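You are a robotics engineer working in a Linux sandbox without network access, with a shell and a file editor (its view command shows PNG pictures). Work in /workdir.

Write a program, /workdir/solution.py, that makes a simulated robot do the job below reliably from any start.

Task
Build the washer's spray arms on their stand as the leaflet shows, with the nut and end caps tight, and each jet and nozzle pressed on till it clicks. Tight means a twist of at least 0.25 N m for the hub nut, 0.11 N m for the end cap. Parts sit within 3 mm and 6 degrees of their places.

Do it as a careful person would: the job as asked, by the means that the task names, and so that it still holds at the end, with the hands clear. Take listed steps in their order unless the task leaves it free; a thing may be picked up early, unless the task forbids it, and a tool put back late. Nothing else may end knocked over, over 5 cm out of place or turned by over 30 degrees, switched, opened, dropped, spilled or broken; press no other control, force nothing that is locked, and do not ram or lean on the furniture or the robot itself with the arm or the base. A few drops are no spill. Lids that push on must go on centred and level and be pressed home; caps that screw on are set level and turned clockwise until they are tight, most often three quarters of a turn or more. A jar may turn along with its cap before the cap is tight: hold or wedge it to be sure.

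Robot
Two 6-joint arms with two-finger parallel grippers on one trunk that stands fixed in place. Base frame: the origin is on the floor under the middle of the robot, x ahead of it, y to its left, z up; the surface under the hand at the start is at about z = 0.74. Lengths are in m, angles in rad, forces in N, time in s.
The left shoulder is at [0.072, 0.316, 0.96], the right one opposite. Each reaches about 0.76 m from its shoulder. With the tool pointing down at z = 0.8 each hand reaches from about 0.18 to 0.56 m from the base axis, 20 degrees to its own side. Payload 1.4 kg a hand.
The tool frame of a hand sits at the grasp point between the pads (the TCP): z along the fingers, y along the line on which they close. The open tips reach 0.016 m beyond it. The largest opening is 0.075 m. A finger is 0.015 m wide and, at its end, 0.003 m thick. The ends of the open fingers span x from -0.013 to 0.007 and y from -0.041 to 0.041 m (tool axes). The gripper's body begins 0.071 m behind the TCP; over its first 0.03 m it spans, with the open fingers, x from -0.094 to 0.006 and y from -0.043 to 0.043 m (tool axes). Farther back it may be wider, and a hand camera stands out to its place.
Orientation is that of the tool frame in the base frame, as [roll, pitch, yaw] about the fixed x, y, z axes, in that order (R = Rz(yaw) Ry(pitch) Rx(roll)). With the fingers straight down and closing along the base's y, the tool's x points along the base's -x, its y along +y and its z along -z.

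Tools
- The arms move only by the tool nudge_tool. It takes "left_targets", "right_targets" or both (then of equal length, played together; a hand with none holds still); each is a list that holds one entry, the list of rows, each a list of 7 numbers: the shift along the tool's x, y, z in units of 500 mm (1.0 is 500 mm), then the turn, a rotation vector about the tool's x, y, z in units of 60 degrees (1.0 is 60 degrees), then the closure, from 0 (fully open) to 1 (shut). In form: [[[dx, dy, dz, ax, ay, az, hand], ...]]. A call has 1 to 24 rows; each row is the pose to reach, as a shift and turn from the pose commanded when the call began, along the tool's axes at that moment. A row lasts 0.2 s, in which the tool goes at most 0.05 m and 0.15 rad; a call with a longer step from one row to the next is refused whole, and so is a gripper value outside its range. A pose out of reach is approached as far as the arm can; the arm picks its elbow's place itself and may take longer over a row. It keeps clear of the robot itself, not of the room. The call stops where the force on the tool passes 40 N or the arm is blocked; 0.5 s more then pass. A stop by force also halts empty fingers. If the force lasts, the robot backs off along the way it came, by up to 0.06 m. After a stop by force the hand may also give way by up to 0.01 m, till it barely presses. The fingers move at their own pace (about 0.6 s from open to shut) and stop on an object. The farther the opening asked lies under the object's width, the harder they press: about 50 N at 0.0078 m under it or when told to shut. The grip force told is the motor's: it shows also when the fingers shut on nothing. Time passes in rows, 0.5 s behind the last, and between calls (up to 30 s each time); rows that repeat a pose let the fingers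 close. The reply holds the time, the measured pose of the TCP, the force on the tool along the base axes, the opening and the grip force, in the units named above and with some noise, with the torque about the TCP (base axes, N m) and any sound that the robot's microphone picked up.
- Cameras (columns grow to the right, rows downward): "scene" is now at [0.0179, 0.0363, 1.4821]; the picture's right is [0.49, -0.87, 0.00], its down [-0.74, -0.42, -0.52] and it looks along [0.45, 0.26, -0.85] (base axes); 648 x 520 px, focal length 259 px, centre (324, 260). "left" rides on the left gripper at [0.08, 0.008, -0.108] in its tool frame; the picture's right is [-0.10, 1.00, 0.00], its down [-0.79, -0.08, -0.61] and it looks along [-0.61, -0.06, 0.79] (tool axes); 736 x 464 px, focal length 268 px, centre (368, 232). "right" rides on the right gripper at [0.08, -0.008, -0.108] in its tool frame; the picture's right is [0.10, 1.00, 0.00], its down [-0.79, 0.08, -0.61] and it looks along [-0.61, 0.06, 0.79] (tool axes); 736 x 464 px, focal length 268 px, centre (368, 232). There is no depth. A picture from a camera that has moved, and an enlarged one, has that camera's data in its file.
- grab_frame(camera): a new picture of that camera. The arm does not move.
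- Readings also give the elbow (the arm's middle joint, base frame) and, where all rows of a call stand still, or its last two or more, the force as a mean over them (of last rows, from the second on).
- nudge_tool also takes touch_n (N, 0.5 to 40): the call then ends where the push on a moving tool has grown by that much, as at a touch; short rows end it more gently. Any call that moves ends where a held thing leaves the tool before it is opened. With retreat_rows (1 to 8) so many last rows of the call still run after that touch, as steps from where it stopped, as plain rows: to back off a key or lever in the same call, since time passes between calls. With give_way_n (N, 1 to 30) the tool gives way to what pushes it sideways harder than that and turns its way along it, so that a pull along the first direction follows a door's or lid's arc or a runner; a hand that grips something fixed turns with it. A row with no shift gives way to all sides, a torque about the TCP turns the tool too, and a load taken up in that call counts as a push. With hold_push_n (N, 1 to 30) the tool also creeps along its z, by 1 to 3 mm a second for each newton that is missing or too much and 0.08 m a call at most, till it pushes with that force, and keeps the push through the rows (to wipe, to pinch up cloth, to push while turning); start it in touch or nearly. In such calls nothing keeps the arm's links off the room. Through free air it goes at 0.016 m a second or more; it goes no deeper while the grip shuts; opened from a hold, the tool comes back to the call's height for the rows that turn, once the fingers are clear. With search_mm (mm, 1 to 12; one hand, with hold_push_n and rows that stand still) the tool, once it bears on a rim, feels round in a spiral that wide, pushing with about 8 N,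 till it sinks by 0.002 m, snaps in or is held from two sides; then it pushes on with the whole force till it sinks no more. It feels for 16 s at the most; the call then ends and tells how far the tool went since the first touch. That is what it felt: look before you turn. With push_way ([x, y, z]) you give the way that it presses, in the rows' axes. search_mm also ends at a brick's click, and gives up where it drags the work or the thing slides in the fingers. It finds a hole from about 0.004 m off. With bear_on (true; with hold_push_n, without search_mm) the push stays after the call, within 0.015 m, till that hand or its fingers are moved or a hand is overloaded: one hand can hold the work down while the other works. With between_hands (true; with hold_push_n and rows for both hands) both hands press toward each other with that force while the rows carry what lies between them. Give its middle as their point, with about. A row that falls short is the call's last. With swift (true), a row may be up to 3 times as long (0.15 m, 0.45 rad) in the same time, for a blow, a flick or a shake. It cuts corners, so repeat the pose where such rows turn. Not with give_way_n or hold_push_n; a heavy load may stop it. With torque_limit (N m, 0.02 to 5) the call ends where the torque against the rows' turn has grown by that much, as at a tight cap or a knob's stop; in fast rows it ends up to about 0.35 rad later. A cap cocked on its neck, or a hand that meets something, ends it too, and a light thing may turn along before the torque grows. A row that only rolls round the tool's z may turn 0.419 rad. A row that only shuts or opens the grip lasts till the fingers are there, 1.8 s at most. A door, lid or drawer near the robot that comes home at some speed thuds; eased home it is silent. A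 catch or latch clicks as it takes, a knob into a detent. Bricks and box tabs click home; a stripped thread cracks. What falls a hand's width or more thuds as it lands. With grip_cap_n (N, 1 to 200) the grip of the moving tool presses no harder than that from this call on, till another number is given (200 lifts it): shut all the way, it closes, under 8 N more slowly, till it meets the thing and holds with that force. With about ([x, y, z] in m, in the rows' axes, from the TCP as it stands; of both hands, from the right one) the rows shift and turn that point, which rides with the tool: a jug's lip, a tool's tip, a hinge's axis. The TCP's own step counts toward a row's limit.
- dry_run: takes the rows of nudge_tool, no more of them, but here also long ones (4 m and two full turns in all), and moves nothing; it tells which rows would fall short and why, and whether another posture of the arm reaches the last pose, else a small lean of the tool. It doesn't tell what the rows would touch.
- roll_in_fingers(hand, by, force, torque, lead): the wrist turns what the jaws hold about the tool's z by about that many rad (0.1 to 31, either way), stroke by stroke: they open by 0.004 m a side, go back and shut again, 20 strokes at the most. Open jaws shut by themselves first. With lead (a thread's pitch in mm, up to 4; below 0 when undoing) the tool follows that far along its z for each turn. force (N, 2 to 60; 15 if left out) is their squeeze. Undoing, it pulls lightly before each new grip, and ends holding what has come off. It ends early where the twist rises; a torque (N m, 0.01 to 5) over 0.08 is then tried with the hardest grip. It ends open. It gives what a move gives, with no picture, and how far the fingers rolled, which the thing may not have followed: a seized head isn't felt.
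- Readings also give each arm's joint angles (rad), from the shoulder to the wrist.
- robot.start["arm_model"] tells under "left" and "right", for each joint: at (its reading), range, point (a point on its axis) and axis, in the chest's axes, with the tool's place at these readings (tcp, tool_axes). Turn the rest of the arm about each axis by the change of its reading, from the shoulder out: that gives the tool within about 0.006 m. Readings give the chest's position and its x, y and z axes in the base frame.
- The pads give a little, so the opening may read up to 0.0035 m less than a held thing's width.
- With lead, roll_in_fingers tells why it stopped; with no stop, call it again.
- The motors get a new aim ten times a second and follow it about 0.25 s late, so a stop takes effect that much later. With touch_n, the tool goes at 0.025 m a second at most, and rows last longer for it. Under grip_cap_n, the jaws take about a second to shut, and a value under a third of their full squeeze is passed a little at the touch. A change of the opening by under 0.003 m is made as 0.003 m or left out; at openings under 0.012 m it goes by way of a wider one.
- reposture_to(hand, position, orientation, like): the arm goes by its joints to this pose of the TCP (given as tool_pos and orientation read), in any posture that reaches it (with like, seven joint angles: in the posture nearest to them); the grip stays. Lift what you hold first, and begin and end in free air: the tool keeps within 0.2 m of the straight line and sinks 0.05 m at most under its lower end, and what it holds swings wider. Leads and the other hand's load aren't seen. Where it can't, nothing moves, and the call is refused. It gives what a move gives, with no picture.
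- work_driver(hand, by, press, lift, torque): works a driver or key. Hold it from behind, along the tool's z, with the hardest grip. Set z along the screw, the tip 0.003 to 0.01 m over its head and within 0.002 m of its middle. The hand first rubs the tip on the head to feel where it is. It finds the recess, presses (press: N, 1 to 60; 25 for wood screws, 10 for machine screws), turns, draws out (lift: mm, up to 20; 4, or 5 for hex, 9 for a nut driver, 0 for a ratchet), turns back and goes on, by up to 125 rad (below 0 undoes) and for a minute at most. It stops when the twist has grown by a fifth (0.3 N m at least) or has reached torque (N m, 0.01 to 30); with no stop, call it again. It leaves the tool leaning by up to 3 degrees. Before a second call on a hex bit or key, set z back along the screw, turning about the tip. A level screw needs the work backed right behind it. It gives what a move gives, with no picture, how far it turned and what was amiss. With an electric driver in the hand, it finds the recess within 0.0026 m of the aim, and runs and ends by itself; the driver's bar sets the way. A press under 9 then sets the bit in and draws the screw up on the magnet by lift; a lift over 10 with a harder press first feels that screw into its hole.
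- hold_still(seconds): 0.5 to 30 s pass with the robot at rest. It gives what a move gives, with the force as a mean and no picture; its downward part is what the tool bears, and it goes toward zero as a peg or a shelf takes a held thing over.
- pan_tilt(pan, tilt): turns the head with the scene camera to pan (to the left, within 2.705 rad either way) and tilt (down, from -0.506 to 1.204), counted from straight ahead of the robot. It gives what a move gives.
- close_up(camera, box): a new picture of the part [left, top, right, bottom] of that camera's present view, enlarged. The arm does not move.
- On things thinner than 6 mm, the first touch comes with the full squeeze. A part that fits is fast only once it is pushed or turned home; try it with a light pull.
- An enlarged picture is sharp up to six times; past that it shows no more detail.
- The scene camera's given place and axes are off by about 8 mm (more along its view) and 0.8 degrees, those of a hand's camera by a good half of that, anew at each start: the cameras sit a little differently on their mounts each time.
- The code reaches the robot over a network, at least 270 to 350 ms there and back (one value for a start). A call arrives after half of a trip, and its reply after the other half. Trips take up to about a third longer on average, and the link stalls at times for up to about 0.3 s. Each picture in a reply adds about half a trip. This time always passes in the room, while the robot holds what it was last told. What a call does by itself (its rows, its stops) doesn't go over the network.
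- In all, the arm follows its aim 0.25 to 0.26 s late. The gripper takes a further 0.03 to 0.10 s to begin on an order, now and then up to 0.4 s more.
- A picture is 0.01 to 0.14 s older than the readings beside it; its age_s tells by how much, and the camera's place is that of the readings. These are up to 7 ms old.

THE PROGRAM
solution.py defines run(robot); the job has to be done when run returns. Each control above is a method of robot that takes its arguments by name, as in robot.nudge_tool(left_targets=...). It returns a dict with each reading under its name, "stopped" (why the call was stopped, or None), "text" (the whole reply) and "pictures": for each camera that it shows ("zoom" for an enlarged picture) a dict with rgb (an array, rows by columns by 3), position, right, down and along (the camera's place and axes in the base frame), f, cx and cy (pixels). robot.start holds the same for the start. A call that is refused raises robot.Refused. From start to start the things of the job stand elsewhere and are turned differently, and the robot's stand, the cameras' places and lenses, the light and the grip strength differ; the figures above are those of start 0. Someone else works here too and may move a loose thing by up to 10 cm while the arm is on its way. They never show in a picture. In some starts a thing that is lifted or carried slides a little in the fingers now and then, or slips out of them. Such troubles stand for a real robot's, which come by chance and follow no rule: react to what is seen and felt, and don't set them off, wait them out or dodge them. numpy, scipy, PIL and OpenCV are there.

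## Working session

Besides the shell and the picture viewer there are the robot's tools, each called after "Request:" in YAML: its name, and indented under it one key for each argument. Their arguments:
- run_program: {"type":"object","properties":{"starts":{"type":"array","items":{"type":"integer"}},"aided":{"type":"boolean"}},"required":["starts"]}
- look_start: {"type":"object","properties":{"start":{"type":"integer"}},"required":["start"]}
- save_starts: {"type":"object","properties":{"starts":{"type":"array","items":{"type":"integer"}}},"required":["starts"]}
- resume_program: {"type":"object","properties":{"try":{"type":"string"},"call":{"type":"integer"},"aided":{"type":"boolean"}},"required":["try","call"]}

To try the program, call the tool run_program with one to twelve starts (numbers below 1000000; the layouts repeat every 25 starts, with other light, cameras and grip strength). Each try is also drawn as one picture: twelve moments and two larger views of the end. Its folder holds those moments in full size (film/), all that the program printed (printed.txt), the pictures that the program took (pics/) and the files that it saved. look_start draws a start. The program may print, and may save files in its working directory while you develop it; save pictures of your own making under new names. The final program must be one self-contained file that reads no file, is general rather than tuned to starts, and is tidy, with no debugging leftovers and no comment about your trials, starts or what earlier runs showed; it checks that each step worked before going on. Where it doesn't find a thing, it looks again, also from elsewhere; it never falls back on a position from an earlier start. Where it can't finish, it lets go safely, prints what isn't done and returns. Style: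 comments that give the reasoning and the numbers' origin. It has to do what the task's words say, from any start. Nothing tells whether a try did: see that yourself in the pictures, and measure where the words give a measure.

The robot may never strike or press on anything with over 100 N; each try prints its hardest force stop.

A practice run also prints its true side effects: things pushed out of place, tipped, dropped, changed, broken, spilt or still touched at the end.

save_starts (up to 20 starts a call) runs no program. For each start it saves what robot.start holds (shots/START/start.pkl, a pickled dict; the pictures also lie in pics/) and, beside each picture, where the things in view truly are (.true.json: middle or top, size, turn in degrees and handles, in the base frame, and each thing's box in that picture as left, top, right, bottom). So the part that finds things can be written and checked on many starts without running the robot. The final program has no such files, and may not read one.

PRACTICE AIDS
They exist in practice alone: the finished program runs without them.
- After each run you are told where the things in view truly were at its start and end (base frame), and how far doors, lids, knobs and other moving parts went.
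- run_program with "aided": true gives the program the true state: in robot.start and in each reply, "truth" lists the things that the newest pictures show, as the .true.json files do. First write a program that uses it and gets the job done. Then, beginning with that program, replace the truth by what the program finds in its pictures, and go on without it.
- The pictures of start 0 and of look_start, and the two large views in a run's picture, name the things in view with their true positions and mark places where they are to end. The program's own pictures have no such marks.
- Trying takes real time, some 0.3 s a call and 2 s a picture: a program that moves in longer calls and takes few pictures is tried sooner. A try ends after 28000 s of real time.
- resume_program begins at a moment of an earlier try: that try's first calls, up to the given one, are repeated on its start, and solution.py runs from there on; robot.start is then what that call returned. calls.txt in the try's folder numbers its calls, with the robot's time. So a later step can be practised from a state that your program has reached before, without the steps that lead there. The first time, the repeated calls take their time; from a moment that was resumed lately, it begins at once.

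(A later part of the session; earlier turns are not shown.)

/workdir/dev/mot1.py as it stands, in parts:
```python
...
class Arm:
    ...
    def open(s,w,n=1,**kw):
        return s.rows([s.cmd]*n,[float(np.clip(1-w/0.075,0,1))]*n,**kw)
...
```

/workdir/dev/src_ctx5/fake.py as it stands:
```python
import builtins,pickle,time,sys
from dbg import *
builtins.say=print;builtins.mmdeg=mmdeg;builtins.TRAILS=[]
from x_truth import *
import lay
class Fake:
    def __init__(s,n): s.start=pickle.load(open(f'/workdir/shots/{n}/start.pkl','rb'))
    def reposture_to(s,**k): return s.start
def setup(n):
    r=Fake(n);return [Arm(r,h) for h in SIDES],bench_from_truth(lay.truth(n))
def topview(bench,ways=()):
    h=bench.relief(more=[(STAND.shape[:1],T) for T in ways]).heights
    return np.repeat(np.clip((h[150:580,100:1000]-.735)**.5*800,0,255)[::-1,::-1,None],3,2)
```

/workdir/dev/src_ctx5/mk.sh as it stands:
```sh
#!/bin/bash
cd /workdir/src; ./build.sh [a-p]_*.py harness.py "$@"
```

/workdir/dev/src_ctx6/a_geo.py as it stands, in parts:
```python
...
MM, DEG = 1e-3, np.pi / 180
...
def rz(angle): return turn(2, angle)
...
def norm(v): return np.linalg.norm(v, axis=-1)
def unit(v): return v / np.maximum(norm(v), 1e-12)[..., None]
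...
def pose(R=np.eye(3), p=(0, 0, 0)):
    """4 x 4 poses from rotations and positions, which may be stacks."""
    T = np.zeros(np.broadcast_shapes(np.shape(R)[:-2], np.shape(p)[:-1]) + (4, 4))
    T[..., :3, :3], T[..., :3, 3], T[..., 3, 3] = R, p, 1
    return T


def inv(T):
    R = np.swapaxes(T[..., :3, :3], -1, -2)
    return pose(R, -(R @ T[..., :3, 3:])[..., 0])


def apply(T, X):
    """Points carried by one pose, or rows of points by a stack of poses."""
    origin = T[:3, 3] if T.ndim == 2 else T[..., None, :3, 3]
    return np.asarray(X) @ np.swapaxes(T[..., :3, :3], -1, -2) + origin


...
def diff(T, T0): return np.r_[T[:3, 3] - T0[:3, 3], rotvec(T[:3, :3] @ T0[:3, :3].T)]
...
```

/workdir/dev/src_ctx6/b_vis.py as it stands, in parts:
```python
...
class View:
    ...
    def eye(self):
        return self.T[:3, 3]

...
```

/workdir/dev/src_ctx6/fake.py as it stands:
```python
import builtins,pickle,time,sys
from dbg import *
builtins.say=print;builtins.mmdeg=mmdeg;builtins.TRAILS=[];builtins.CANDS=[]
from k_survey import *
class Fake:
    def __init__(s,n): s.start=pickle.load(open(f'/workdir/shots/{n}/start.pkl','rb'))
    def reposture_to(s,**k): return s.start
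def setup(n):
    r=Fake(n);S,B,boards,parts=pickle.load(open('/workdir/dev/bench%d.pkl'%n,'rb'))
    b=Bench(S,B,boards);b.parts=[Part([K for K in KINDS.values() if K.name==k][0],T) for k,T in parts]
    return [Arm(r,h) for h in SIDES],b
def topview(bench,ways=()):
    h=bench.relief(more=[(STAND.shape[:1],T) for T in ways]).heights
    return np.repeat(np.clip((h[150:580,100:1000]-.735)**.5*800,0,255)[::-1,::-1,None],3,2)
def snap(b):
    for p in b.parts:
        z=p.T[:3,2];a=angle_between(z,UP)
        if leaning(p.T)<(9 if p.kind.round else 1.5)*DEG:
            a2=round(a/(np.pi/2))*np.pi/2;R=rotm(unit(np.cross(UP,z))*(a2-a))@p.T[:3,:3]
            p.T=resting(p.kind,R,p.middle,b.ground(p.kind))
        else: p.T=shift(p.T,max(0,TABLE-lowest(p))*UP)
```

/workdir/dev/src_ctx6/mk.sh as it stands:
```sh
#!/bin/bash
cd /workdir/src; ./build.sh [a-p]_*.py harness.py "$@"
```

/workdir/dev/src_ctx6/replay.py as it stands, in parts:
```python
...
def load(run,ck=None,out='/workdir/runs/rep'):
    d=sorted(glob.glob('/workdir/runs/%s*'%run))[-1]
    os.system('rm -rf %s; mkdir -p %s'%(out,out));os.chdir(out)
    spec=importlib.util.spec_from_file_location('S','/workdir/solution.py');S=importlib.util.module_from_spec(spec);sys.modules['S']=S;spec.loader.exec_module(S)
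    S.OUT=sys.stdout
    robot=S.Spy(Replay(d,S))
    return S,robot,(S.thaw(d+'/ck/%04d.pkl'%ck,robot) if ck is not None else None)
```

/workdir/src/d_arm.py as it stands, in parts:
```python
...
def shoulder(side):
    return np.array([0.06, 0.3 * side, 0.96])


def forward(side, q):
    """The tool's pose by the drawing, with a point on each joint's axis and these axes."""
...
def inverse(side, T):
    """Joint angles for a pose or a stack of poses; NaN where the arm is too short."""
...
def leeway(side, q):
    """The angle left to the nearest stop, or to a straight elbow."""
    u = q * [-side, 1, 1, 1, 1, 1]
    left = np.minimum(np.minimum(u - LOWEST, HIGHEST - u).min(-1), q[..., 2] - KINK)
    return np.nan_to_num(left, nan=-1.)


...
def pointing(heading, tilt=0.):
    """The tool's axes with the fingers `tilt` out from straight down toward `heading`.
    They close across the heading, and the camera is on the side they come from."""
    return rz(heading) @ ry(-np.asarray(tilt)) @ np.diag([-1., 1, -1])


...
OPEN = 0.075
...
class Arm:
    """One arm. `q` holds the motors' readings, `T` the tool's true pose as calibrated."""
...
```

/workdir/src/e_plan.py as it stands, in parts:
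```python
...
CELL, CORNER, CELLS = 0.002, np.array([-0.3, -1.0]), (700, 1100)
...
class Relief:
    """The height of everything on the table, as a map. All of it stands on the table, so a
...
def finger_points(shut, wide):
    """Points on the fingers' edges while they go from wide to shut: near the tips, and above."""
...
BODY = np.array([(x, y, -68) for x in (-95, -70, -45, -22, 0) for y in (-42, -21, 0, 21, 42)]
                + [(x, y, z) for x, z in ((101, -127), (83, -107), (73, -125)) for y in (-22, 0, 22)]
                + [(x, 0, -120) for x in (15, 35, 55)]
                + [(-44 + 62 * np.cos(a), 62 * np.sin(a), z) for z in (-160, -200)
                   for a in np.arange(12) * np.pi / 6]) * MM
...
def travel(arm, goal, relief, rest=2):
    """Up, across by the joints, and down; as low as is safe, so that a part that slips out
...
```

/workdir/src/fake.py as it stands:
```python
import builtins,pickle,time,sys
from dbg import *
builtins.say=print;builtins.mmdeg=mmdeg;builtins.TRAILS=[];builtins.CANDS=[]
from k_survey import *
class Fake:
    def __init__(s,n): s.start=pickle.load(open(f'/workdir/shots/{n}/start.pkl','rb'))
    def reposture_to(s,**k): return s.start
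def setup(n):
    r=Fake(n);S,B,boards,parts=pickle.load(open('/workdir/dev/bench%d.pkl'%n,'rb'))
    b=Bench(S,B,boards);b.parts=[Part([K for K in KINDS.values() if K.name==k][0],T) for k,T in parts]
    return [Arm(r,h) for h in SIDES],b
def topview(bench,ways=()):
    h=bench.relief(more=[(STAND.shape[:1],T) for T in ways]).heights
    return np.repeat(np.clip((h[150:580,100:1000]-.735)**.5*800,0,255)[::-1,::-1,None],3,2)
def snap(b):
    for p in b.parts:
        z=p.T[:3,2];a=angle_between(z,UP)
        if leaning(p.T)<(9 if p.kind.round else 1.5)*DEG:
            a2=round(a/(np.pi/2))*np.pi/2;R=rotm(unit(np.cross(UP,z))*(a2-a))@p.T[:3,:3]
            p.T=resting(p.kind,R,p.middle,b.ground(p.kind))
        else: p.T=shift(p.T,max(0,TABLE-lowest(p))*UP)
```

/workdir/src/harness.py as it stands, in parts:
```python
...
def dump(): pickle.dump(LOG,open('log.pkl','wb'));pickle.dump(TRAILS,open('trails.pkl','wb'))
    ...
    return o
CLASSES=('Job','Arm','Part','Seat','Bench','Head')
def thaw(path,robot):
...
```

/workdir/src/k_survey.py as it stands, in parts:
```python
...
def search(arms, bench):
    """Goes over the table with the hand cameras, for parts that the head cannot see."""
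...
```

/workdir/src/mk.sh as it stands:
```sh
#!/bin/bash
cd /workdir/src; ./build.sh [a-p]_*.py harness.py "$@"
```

```bash
cd /workdir/src; sed -i "s/CLASSES=('Job',/CLASSES=('Solid','Rim','Job',/" harness.py; for n in 1 3 13; do grep -h "calibrated\|stand \|flat" ../runs/026_start$n/out.txt | sed 's/  */ /g' | cut -c1-200 | grep -v "^ stand" ; done; echo; grep -v "cand\|locate\|found" ../runs/026_start6/out.txt | sed 's/  */ /g' | cut -c1-330 | head -30; python -c "
import pickle
L=pickle.load(open('/workdir/runs/026_start6/log.pkl','rb'))
for l in L[-9:]:
    r=l[3];print(l[0],l[1],r.get('left_tool_pos'),r.get('left_joint angles'),r.get('left_force'),len(l[2].get('left_targets',[[]])[0]))"
```

```text
 flat 0.96 [ 0.4 -0.3 0.3] [0.6 0.2 1. 0.2 0.2 0.2]
 flat 0.93 [-5.7 -0.5 0.3] [0.6 0.5 1. 0.1 0.1 0.1]
 flat 0.95 [-0.3 -0.4 0.5] [0.6 0.3 0.9 0.2 0.1 0.1]
calibrated left [ 0.4 0.6 -0. 1.4 1.9 -3.9] [ 2.3 -6.3 -3.6 -0.3 0. 0. ] [ 9.5 14. -1.4 0.3 -1. 0. ] [ 0. 0.03 0.01 0.35 0.12 -0.01 0.21 0.05 0.04 0.07 0.19 0.13]
 flat 0.96 [ 0.4 0. -0.1] [0.6 0.2 1. 0.1 0.1 0.2]
calibrated right [-0.7 -0.2 -0.2 -3.5 -1. -1. ] [-0.3 -0.3 -4.4 -0.3 0.4 -0. ] [-15.8 8.9 2.6 -0.7 -0. -0. ] [ 0. 0.01 -0. 0.18 -0.08 -0.02 0.13 0.03 0.04 0.09 0.12 0.08]
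 flat 0.96 [ 1.4 0. -0.1] [0.5 0.1 0.9 0.1 0.1 0.2]
=== checkpoint calibrated call 61 t 137
 checkpoint(self, 'calibrated') #DBG
 flat 0.92 [-6.2 0.9 -0.2] [0.7 0.2 1.1 0.2 0.2 0.2]
 flat 0.91 [-3.3 0.8 0.1] [0.7 0.6 1. 0.2 0.1 0.1]
 flat 0.99 [-12.2 0.8 0.2] [0.5 0.2 0.8 0.2 0.1 0.1]
calibrated left [ 0.2 -0.3 0. 2.8 -1. -0.8] [ 3.7 -1.1 -5.1 -0.3 0.8 -0. ] [ 9.9 -1.5 -5.9 0. -0.4 0. ] [0. 0.04 0.02 0.36 0.17 0.01 0.13 0.08 0.08 0.04 0.16 0.08]
 flat 0.95 [ 0.8 0.1 -0.1] [0.6 0.1 0.9 0.1 0.1 0.2]
calibrated right [ 0.8 -0.3 -0.6 4.3 1.6 -1.1] [ 1.4 -1.2 4.4 0.1 -0.5 -0. ] [13.6 2.4 -9.1 -0. -0.2 0. ] [ 0. 0.02 -0.02 0.41 -0.09 0.01 0.14 0.08 0.11 0.03 0.12 0.1 ]
 flat 0.93 [ 1.6 0.1 -0.1] [0.6 0.1 0.9 0.1 0.1 0.2]
=== checkpoint calibrated call 63 t 143
 checkpoint(self, 'calibrated') #DBG
 flat 0.94 [28.8 -1.2 -0.4] [0.7 0.3 1. 0.1 0.2 0.1]
 flat 0.93 [21.3 -1.1 -0.2] [0.5 0.2 0.7 0.2 0.1 0.1]
 flat 0.98 [33.1 -1.1 -0.3] [0.6 0.6 0.8 0.1 0.1 0.1]
calibrated left [ 1.1 0.4 -0.1 3.4 2.6 -1.2] [ 8.3 -5.3 -2.2 0.2 -0.2 0.1] [ 7.8 5.2 -8.5 -0.2 -1.1 0. ] [ 0. 0.02 0.02 0.21 -0.13 -0. 0.09 -0.07 -0.02 0.14 0.14 0.1 ]
 flat 0.83 [-2.2 0. -0.1] [0.8 0.3 1.2 0.1 0.1 0.2]
calibrated right [ 0.9 0.6 -0.3 -4. 2.6 0.4] [-7. -0.7 3.1 -0.2 0.4 0. ] [-16.5 1.1 -0.6 0.3 -1. 0. ] [ 0. 0.05 0.02 0.24 -0.05 -0.01 0.15 0.03 0.04 0.07 0.16 0.11]
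 flat 0.95 [ 0.1 -0. -0.1] [0.7 0.3 1. 0.1 0.1 0.2]
=== checkpoint calibrated call 62 t 138
 checkpoint(self, 'calibrated') #DBG

 rating 0.54650843
 rating 0.87516814
 flat 0.92 [11.9 0.3 0.3] [0.7 0.7 1.2 0.2 0.2 0.2]
 flat 0.0 [45.5 0. 0. ] [20. 20. 15. 1. 1. 5.7]
 flat 0.95 [7.1 0.1 0.5] [0.6 0.3 0.9 0.1 0.2 0.1]
 stand [ 9.8 -3.9 9.4 1.5 -0.3 -1. ] 0.98
 stand [-5.1 4.1 -3.5 0.6 -0.1 0.2] 0.95
 stand [ 3.5 2.7 1.9 0.4 -0.2 -0.2] 0.85
 stand [ 1.6 0.1 1.8 0.5 -0.2 0.2] 0.9
 stand [-0.5 -0.9 -1.5 -0.2 0.2 -0.2] 0.88
 [23 nudge_tool 51s] {} ["left hand out of reach, approached as far as the arm can: row 4 (row 4: the arm would meet the robot's body; short by 0.006 m and 0.105 rad)"]
SETBACK the left arm was stopped on its way [('calibrate', 2181), ('calibrate', 1048), ('travel', 920), ('follow', 671)]
=== checkpoint setback call 24 t 52
 truth [('arm stand', [0.388, 0.434, 0.802], 0), ('bearing ring', [0.18, 0.854, 0.752], 17), ('wash arm', [0.216, 0.626, 0.772], 0), ('arm spacer', [0.671, 0.159, 0.756], 17), ('rinse arm', [0.541, 0.301, 0.768], 0), ('thrust washer', [0.605, 0.18, 0.76], 0)]
Traceback (most recent call last):
 File "solution.py", line 2149, in persist
 return step(*arguments)
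 File "solution.py", line 2181, in calibrate
 calibrate(arm, bench.stand.T, bench.relief())
 ~~~~~~~~~^^^^^^^^^^^^^^^^^^^^^^^^^^^^^^^^^^^^
 File "solution.py", line 1048, in calibrate
 travel(arm, arm.true_pose(q, 0), relief, rest=3)
 ~~~~~~^^^^^^^^^^^^^^^^^^^^^^^^^^^^^^^^^^^^^^^^^^
 File "solution.py", line 920, in travel
 return arm.follow(path, rest)
 ~~~~~~~~~~^^^^^^^^^^^^
 File "solution.py", line 671, in follow
 raise Trouble('the %s arm was stopped on its way' % self.hand)
<run_path>.Trouble: the left arm was stopped on its way

18 close_up None None None 0
19 nudge_tool [0.319, 0.4203, 0.9268] [-0.471, -0.586, 0.0, 2.709, 0.288, 1.761, 1.796] [3.1, 2.2, 2.1] 13
20 close_up None None None 0
21 nudge_tool [0.2753, 0.295, 0.9306] [0.093, -0.878, 0.0, 2.698, 0.531, 1.805, 0.581] [2.6, 2.3, -4.3] 19
22 close_up None None None 0
23 nudge_tool [0.2709, 0.2988, 0.9273] [0.113, -0.86, 0.0, 2.69, 0.55, 1.826, 0.468] [-2.7, 2.7, -4.0] 19
24 reposture_to [0.2709, 0.2994, 0.9282] [0.115, -0.866, 0.0, 2.69, 0.55, 1.831, 0.466] [-1.1, 0.5, -0.3] 0
25 reposture_to [0.2708, 0.2998, 0.9282] [0.112, -0.866, 0.0, 2.69, 0.55, 1.829, 0.466] [-0.5, 0.0, -0.3] 0
26 nudge_tool [0.1415, 0.5125, 1.2629] [-1.199, -0.513, 0.0, 1.323, 1.185, 1.578, 0.002] [3.1, -1.6, -5.3] 14
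```

```bash
cd /workdir/src; cat > y_p1.py <<'E'
from l_job import *
import re
def run(robot):
    arm=Arm(robot,'left');res=[]
    travel(arm,pose(pointing(0,0),[.42,.3,1.0]),Relief(np.full(CELLS,.865,np.float32),[]))
    rng=np.random.default_rng(1)
    for k in range(260):
        yaw=rng.uniform(-1.3,1.5);z=rng.uniform(.76,1.0);R=pointing(yaw+rng.uniform(-.4,.4),rng.uniform(-20,30)*DEG)@rz(rng.uniform(-105,105)*DEG)
        P=[pose(R,[.06+r*np.cos(yaw),.3+r*np.sin(yaw),z]) for r in np.r_[.44,np.linspace(.4,.18,23)]]
        ok=[leeway(1,inverse(1,p))>.03 for p in P]
        P=[p for p,o in zip(P,ok) if o]
        if len(P)<5: continue
        off=[diff(inv(arm.command)@p,np.eye(4)) for p in P]
        try: r=robot.dry_run(left_targets=[[[*(d[:3]/.5).tolist(),*(d[3:]/(60*DEG)).tolist(),0] for d in off]])
        except robot.Refused as e: res.append((P,str(e)));continue
        res.append((P,r['text']))
    pickle.dump(res,open('res.pkl','wb'))
E
./mk.sh y_p1.py
```

```text
(no output)
```

Request:
run_program:
  starts: [6]
  aided: true

```text
start 6: the program crashed; ended at 1 s after 1 calls; force stops 0; side effects: none; picture: runs/027_start6/film.png
truly, at the start (base frame, m): arm stand middle [0.388, 0.434, 0.802], turned 140.0 degrees; bearing ring middle [0.18, 0.854, 0.752], turned -86.0 degrees; wash arm middle [0.216, 0.626, 0.772], turned 45.0 degrees; arm spacer middle [0.671, 0.159, 0.756], turned -132.0 degrees; rinse arm middle [0.541, 0.301, 0.768], turned 45.0 degrees; thrust washer middle [0.605, 0.18, 0.76], turned -45.0 degrees; hub nut middle [0.392, 0.137, 0.75], turned -94.0 degrees; end cap middle [0.024, 0.645, 0.757], turned 91.0 degrees; end cap middle [0.074, 0.668, 0.757], turned -45.0 degrees; wash jet middle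 [0.02, 0.541, 0.751], turned 55.0 degrees; wash jet middle [0.117, 0.619, 0.757], turned -45.0 degrees; wash jet middle [0.193, 0.691, 0.757], turned 76.0 degrees; wash jet middle [0.105, 0.749, 0.757], turned 33.0 degrees; rinse nozzle middle [0.426, 0.175, 0.757], turned 148.0 degrees; rinse nozzle middle [0.53, 0.205, 0.757], turned -45.0 degrees; rinse nozzle middle [0.561, 0.239, 0.757], turned 64.0 degrees
truly, at the end (base frame, m): arm stand middle [0.388, 0.434, 0.802], turned 140.0 degrees; bearing ring middle [0.18, 0.854, 0.752], turned -86.0 degrees; wash arm middle [0.216, 0.626, 0.772], turned 45.0 degrees; arm spacer middle [0.671, 0.159, 0.756], turned -132.0 degrees; rinse arm middle [0.541, 0.301, 0.768], turned 45.0 degrees; thrust washer middle [0.605, 0.18, 0.76], turned -45.0 degrees; hub nut middle [0.392, 0.137, 0.75], turned -94.0 degrees; end cap middle [0.024, 0.645, 0.757], turned 91.0 degrees; end cap middle [0.074, 0.668, 0.757], turned -45.0 degrees; wash jet middle [0.02, 0.541, 0.751], turned 55.0 degrees; wash jet middle [0.117, 0.619, 0.757], turned -45.0 degrees; wash jet middle [0.193, 0.691, 0.757], turned 76.0 degrees; wash jet middle [0.105, 0.749, 0.757], turned 33.0 degrees; rinse nozzle middle [0.426, 0.175, 0.757], turned 148.0 degrees; rinse nozzle middle [0.53, 0.205, 0.757], turned -45.0 degrees; rinse nozzle middle [0.561, 0.239, 0.757], turned 64.0 degrees
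Traceback (most recent call last):
  File "solution.py", line 2347, in run
    travel(arm,pose(pointing(0,0),[.42,.3,1.0]),Relief(np.full(CELLS,.865,np.float32),[]))
    ~~~~~~^^^^^^^^^^^^^^^^^^^^^^^^^^^^^^^^^^^^^^^^^^^^^^^^^^^^^^^^^^^^^^^^^^^^^^^^^^^^^^^^
  File "solution.py", line 921, in travel
    raise Trouble('no free way for the %s arm' % arm.hand)
<run_path>.Trouble: no free way for the left arm
```

```bash
cd /workdir/src; sed -i 's/\[.42,.3,1.0\]/[.42,.3,.92]/' y_p1.py; ./mk.sh y_p1.py
```

```text
(no output)
```

Request:
run_program:
  starts: [6]
  aided: true

```text
start 6: the program ran to its end; ended at 90 s after 255 calls; force stops 0; side effects: none; picture: runs/028_start6/film.png
truly, at the start (base frame, m): arm stand middle [0.388, 0.434, 0.802], turned 140.0 degrees; bearing ring middle [0.18, 0.854, 0.752], turned -86.0 degrees; wash arm middle [0.216, 0.626, 0.772], turned 45.0 degrees; arm spacer middle [0.671, 0.159, 0.756], turned -132.0 degrees; rinse arm middle [0.541, 0.301, 0.768], turned 45.0 degrees; thrust washer middle [0.605, 0.18, 0.76], turned -45.0 degrees; hub nut middle [0.392, 0.137, 0.75], turned -94.0 degrees; end cap middle [0.024, 0.645, 0.757], turned 91.0 degrees; end cap middle [0.074, 0.668, 0.757], turned -45.0 degrees; wash jet middle [0.02, 0.541, 0.751], turned 55.0 degrees; wash jet middle [0.117, 0.619, 0.757], turned -45.0 degrees; wash jet middle [0.193, 0.691, 0.757], turned 76.0 degrees; wash jet middle [0.105, 0.749, 0.757], turned 33.0 degrees; rinse nozzle middle [0.426, 0.175, 0.757], turned 148.0 degrees; rinse nozzle middle [0.53, 0.205, 0.757], turned -45.0 degrees; rinse nozzle middle [0.561, 0.239, 0.757], turned 64.0 degrees
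truly, at the end (base frame, m): arm stand middle [0.388, 0.434, 0.802], turned 140.0 degrees; bearing ring middle [0.18, 0.854, 0.752], turned -86.0 degrees; wash arm middle [0.216, 0.626, 0.772], turned 45.0 degrees; arm spacer middle [0.671, 0.159, 0.756], turned -132.0 degrees; rinse arm middle [0.541, 0.301, 0.768], turned 45.0 degrees; thrust washer middle [0.605, 0.18, 0.76], turned -45.0 degrees; hub nut middle [0.392, 0.137, 0.75], turned -94.0 degrees; end cap middle [0.024, 0.645, 0.757], turned 91.0 degrees; end cap middle [0.074, 0.668, 0.757], turned -45.0 degrees; wash jet middle [0.02, 0.541, 0.751], turned 55.0 degrees; wash jet middle [0.117, 0.619, 0.757], turned -45.0 degrees; wash jet middle [0.193, 0.691, 0.757], turned 76.0 degrees; wash jet middle [0.105, 0.749, 0.757], turned 33.0 degrees; rinse nozzle middle [0.426, 0.175, 0.757], turned 148.0 degrees; rinse nozzle middle [0.53, 0.205, 0.757], turned -45.0 degrees; rinse nozzle middle [0.561, 0.239, 0.757], turned 64.0 degrees
```

```bash
cd /workdir/src; cat > t27.py <<'E'
from fake import *
import re,collections
res=pickle.load(open(sorted(glob.glob('/workdir/runs/*_start6/res.pkl'))[-1],'rb'))
print(len(res));[print(t[:420],'\n') for P,t in res[:4]]
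print(collections.Counter(sum([re.findall(r'row \d+: ([a-zA-Z\' ]+)',t) for P,t in res],[])))
E
python t27.py
```

```text
253
every row is in reach 

every row is in reach 

every row is in reach 

every row is in reach 

Counter({"the arm would meet the robot's body": 73})
```

```bash
cd /workdir/src; cat > t27.py <<'E'
from fake import *
import re,collections
res=pickle.load(open(sorted(glob.glob('/workdir/runs/*_start6/res.pkl'))[-1],'rb'))
print([t for P,t in res if 'meet' in t][0][:400])
H=np.vstack(finger_points(OPEN,OPEN)+(BODY,))
def feats(T):
    X=apply(T,H);d=X-shoulder(1)
    box=norm(np.maximum(np.c_[X[:,0]-.165,np.abs(X[:,1])-.47,X[:,2]-.885],0)).min()
    col=norm(np.c_[d[:,:2],np.maximum(d[:,2]-.0,0)]).min()
    q=inverse(1,T);_,P,_=forward(1,q);u=unit(P[2]-P[1]);s=np.clip((X-P[1])@u,0,.264)
    return box,col,norm(X-P[1]-s[:,None]*u).min(),q[2]
bad=[];good=[]
for P,t in res:
    m=re.search(r'row (\d+):',t);k=int(m.group(1))-1 if m else len(P)
    good+=[feats(p) for p in P[:k]]
    if m and k>0: bad.append(feats(P[k])+(P[k][2,3],))
good=np.array(good);bad=np.array(bad)
print('first bad: box, column, upper, elbow, z');print(bad[np.argsort(-bad[:,0])][:48].round(3).tolist())
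print('good min',good.min(0))
T=pose(Rotation.from_euler('xyz',pickle.load(open('/workdir/runs/026_start6/log.pkl','rb'))[22][3]['left_orientation']).as_matrix(),[0.2709, 0.2988, 0.9273]);print(feats(T))
E
python t27.py
```

```text
left hand would fall short: row 18, 19, 20, 21, 22, 23 (row 18: the arm would meet the robot's body; short by 0.008 m and 0.0 rad; no clear posture reaches the last pose from here)
first bad: box, column, upper, elbow, z
[[0.08, 0.059, 0.04, 2.525, 0.913], [0.032, 0.051, 0.046, 2.681, 0.89], [0.023, 0.046, 0.046, 2.721, 0.848], [0.0, 0.091, 0.072, 2.878, 0.827], [0.0, 0.133, 0.113, 2.703, 0.812], [0.0, 0.105, 0.078, 2.283, 0.876], [0.0, 0.122, 0.104, 2.777, 0.762], [0.0, 0.132, 0.11, 2.682, 0.77], [0.0, 0.102, 0.083, 2.42, 0.85], [0.0, 0.153, 0.131, 2.535, 0.831], [0.0, 0.091, 0.072, 2.765, 0.856], [0.0, 0.13, 0.135, 2.482, 0.805], [0.0, 0.099, 0.087, 2.916, 0.764], [0.0, 0.104, 0.085, 2.738, 0.866], [0.0, 0.145, 0.132, 2.247, 0.803], [0.0, 0.119, 0.1, 2.78, 0.778], [0.0, 0.153, 0.147, 2.227, 0.826], [0.0, 0.12, 0.138, 2.551, 0.768], [0.0, 0.106, 0.088, 2.424, 0.846], [0.0, 0.107, 0.098, 2.71, 0.829], [0.0, 0.075, 0.064, 2.609, 0.853], [0.0, 0.086, 0.066, 2.865, 0.782], [0.0, 0.103, 0.083, 2.834, 0.768], [0.0, 0.304, 0.24, 1.938, 0.782], [0.0, 0.135, 0.116, 2.73, 0.772], [0.0, 0.16, 0.142, 2.671, 0.766], [0.0, 0.125, 0.105, 2.699, 0.825], [0.0, 0.071, 0.068, 2.747, 0.855], [0.0, 0.223, 0.225, 2.147, 0.777], [0.0, 0.158, 0.142, 2.68, 0.768], [0.0, 0.075, 0.057, 2.52, 0.843], [0.0, 0.14, 0.124, 2.322, 0.864], [0.0, 0.237, 0.195, 2.236, 0.808], [0.0, 0.077, 0.057, 2.926, 0.788], [0.0, 0.135, 0.114, 2.658, 0.816], [0.0, 0.051, 0.078, 2.827, 0.818], [0.0, 0.111, 0.098, 2.525, 0.864], [0.0, 0.106, 0.087, 2.819, 0.78], [0.0, 0.27, 0.224, 1.871, 0.771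], [0.0, 0.125, 0.111, 2.471, 0.836], [0.0, 0.073, 0.053, 2.939, 0.8], [0.0, 0.096, 0.076, 2.854, 0.779], [0.0, 0.17, 0.149, 2.207, 0.867], [0.0, 0.092, 0.073, 2.879, 0.777], [0.0, 0.101, 0.082, 2.779, 0.856], [0.0, 0.067, 0.052, 2.893, 0.843], [0.0, 0.135, 0.118, 2.762, 0.775], [0.0, 0.118, 0.099, 2.683, 0.786]]
good min [0.     0.0423 0.0323 0.6995]
(0.05566086117793134, 0.06656859111714211, 0.053628506867420475, 2.6893193646665594)
```

```bash
cd /workdir/src; wc -l *.py mk.sh; cat mk.sh; cat y_run.py; cat harness.py
```

```text
    80 a_geo.py
   278 b_vis.py
    89 c_parts.py
   343 d_arm.py
    24 dbg.py
   196 e_plan.py
    78 f_cal.py
    21 fake.py
    91 g_find.py
   240 h_bench.py
    66 harness.py
   257 i_hands.py
   224 j_mount.py
   267 k_survey.py
   145 l_job.py
    15 lay.py
     9 lint.py
     7 m.py
     4 r1.py
    13 r2.py
    28 replay.py
    43 shp.py
    61 shp2.py
     4 sv.py
    14 t1.py
     6 t10.py
     5 t11.py
    14 t12.py
    26 t13.py
    16 t14.py
    14 t15.py
    17 t16.py
    13 t17.py
    24 t18.py
    10 t19.py
     9 t2.py
    28 t20.py
    15 t21.py
    11 t22.py
    15 t23.py
    15 t24.py
    21 t25.py
     7 t26.py
    20 t27.py
    14 t3.py
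    11 t4.py
    20 t5.py
     5 t6.py
    17 t7.py
    19 t8.py
    10 t9.py
    21 x_truth.py
    74 y_e10.py
    67 y_e11.py
    74 y_e12.py
    74 y_e13.py
    69 y_e14.py
    45 y_e7.py
    31 y_e8.py
    31 y_e9.py
    17 y_p1.py
    17 y_run.py
    22 y_s1.py
     2 mk.sh
  3523 total
#!/bin/bash
cd /workdir/src; ./build.sh [a-p]_*.py harness.py "$@"
from l_job import *
RESUME=None;AGAIN=False
def run(robot):
    robot=Spy(robot);job=None
    try:
        if RESUME:
            job=thaw(RESUME,robot)
            for a in job.arms: a.take(robot.start) if 'left_tool_pos' in robot.start else 0
            if AGAIN: job.recover()
        else: job=Job(robot);job.prepare()
        job.work()
        print('done')
    except Trouble as e: print('Not done:',e,job.done)
    except Exception: say(traceback.format_exc());print(traceback.format_exc()[-600:])
    try: job.withdraw()
    except Exception: say(traceback.format_exc());print(traceback.format_exc()[-300:])
    say('end',STATE);dump()
import pickle,time,os,traceback
from PIL import Image
np.set_printoptions(precision=4,suppress=True,linewidth=200,legacy='1.25')
OUT=open('out.txt','w');LOG=[];TRAILS=[];VIEWS=[];STATE={'n':0,'pics':0,'t':0}
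def say(*a): print(*a,file=OUT,flush=True)
def mmdeg(x): return (np.asarray(x)*([1e3]*3+[57.3]*3)[:len(x)]).round(1)
def show(view,items,name,X=None,half=None,count=500):
    if X is not None: view=view.patch(X,half,half/200)
    im=np.clip(view.image,0,255).astype(np.uint8).copy()
    for k,(shape,T) in enumerate(items):
        for u in visible_edges(shape,T,view,count)[1]: im[int(round(u[1])),int(round(u[0]))]=[(255,0,255),(0,255,0),(255,255,0)][k%3]
    t='%d %s'%(STATE['n'],name);cv2.putText(im,t,(3,13),0,.42,(0,0,0),3);cv2.putText(im,t,(3,13),0,.42,(255,255,255),1)
    os.makedirs('dbg',exist_ok=True);STATE['pics']+=1
    Image.fromarray(im).save('dbg/%04d_%03d_%s.jpg'%(STATE['n'],STATE['pics'],name.replace(' ','_')),quality=92)
class Spy:
    def __init__(s,robot): s.robot=robot;s.start=robot.start;s.Refused=robot.Refused;s.truth=robot.start.get('truth')
    def __getattr__(s,name):
        def f(**kw):
            STATE['n']+=1
            try: r=getattr(s.robot,name)(**kw)
            except s.Refused as e: say('   [%d %s REFUSED]'%(STATE['n'],name),e);raise
            STATE['t']=r.get('time_s',STATE['t'])
            if r.get('truth'): s.truth=r['truth']
            x=[l for l in r['text'].split('\n') if l and not l.startswith(('left_','right_','chest','head','time_s','left joints','right joints'))]
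            if x and name not in('grab_frame','close_up'): say('   [%d %s %.0fs]'%(STATE['n'],name,STATE['t']),{k:v for k,v in kw.items() if 'targets' not in k and k not in('like','position','orientation')},x)
            LOG.append((STATE['n'],name,kw,{k:v for k,v in r.items() if k!='pictures'}))
            return r
        return f
    def __reduce__(s): return (dict,())
def checkpoint(job,name):
    say('=== checkpoint',name,'call',STATE['n'],'t',round(STATE['t']))
    if name=='setback':
        STATE['setbacks']=STATE.get('setbacks',0)+1
        if job.robot.truth: say('   truth',[(t['name'],t['centre'],t['tilt']) for t in job.robot.truth][:6])
        if STATE['setbacks']>12: raise RuntimeError('dev limit')
    os.makedirs('ck',exist_ok=True);import gzip;f=gzip.open('ck/%04d.pkl'%STATE['n'],'wb',1);pickle.dump((STATE['n'],freeze(job,{})),f);f.close()
def dump(): pickle.dump(LOG,open('log.pkl','wb'));pickle.dump(TRAILS,open('trails.pkl','wb'))
def freeze(o,memo):
    n=type(o).__name__
    if isinstance(o,Spy): return('@robot',)
    if n=='Kind': return('@kind',o.name)
    if n in CLASSES:
        if id(o) in memo: return('@ref',memo[id(o)])
        memo[id(o)]=k=len(memo);return('@obj',n,k,{a:freeze(v,memo) for a,v in o.__dict__.items()})
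    if type(o) in(list,tuple): return type(o)(freeze(v,memo) for v in o)
    if type(o) is dict: return{a:freeze(v,memo) for a,v in o.items()}
    return o
def unfreeze(o,robot,memo):
    if type(o) is tuple and o and isinstance(o[0],str) and o[0][:1]=='@':
        if o[0]=='@robot': return robot
        if o[0]=='@kind': return [k for k in globals().values() if type(k).__name__=='Kind' and k.name==o[1]][0]
        if o[0]=='@ref': return memo[o[1]]
        x=memo[o[2]]=object.__new__(globals()[o[1]]);x.__dict__.update({a:unfreeze(v,robot,memo) for a,v in o[3].items()});return x
    if type(o) in(list,tuple): return type(o)(unfreeze(v,robot,memo) for v in o)
    if type(o) is dict: return{a:unfreeze(v,robot,memo) for a,v in o.items()}
    return o
CLASSES=('Solid','Rim','Job','Arm','Part','Seat','Bench','Head')
def thaw(path,robot):
    import gzip
    n,x=pickle.load(gzip.open(path));STATE['n']=n;return unfreeze(x,robot,{})
def keep(view,name,**what):
    os.makedirs('views',exist_ok=True);STATE['pics']+=1
    pickle.dump(dict(image=cv2.imencode('.png',np.clip(view.image+.5,0,255).astype(np.uint8))[1],f=view.f,centre=view.centre,T=view.T,**freeze(what,{})),open('views/%04d_%s.pkl'%(STATE['n'],name.replace(' ','_')),'wb'))

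def show_bench(plan,bench):
    show(plan,[(p.kind.shape,p.T) for p in bench.loose()]+[(BOARD,T) for T in bench.boards]+bench.assembly(),'bench',count=300)
```

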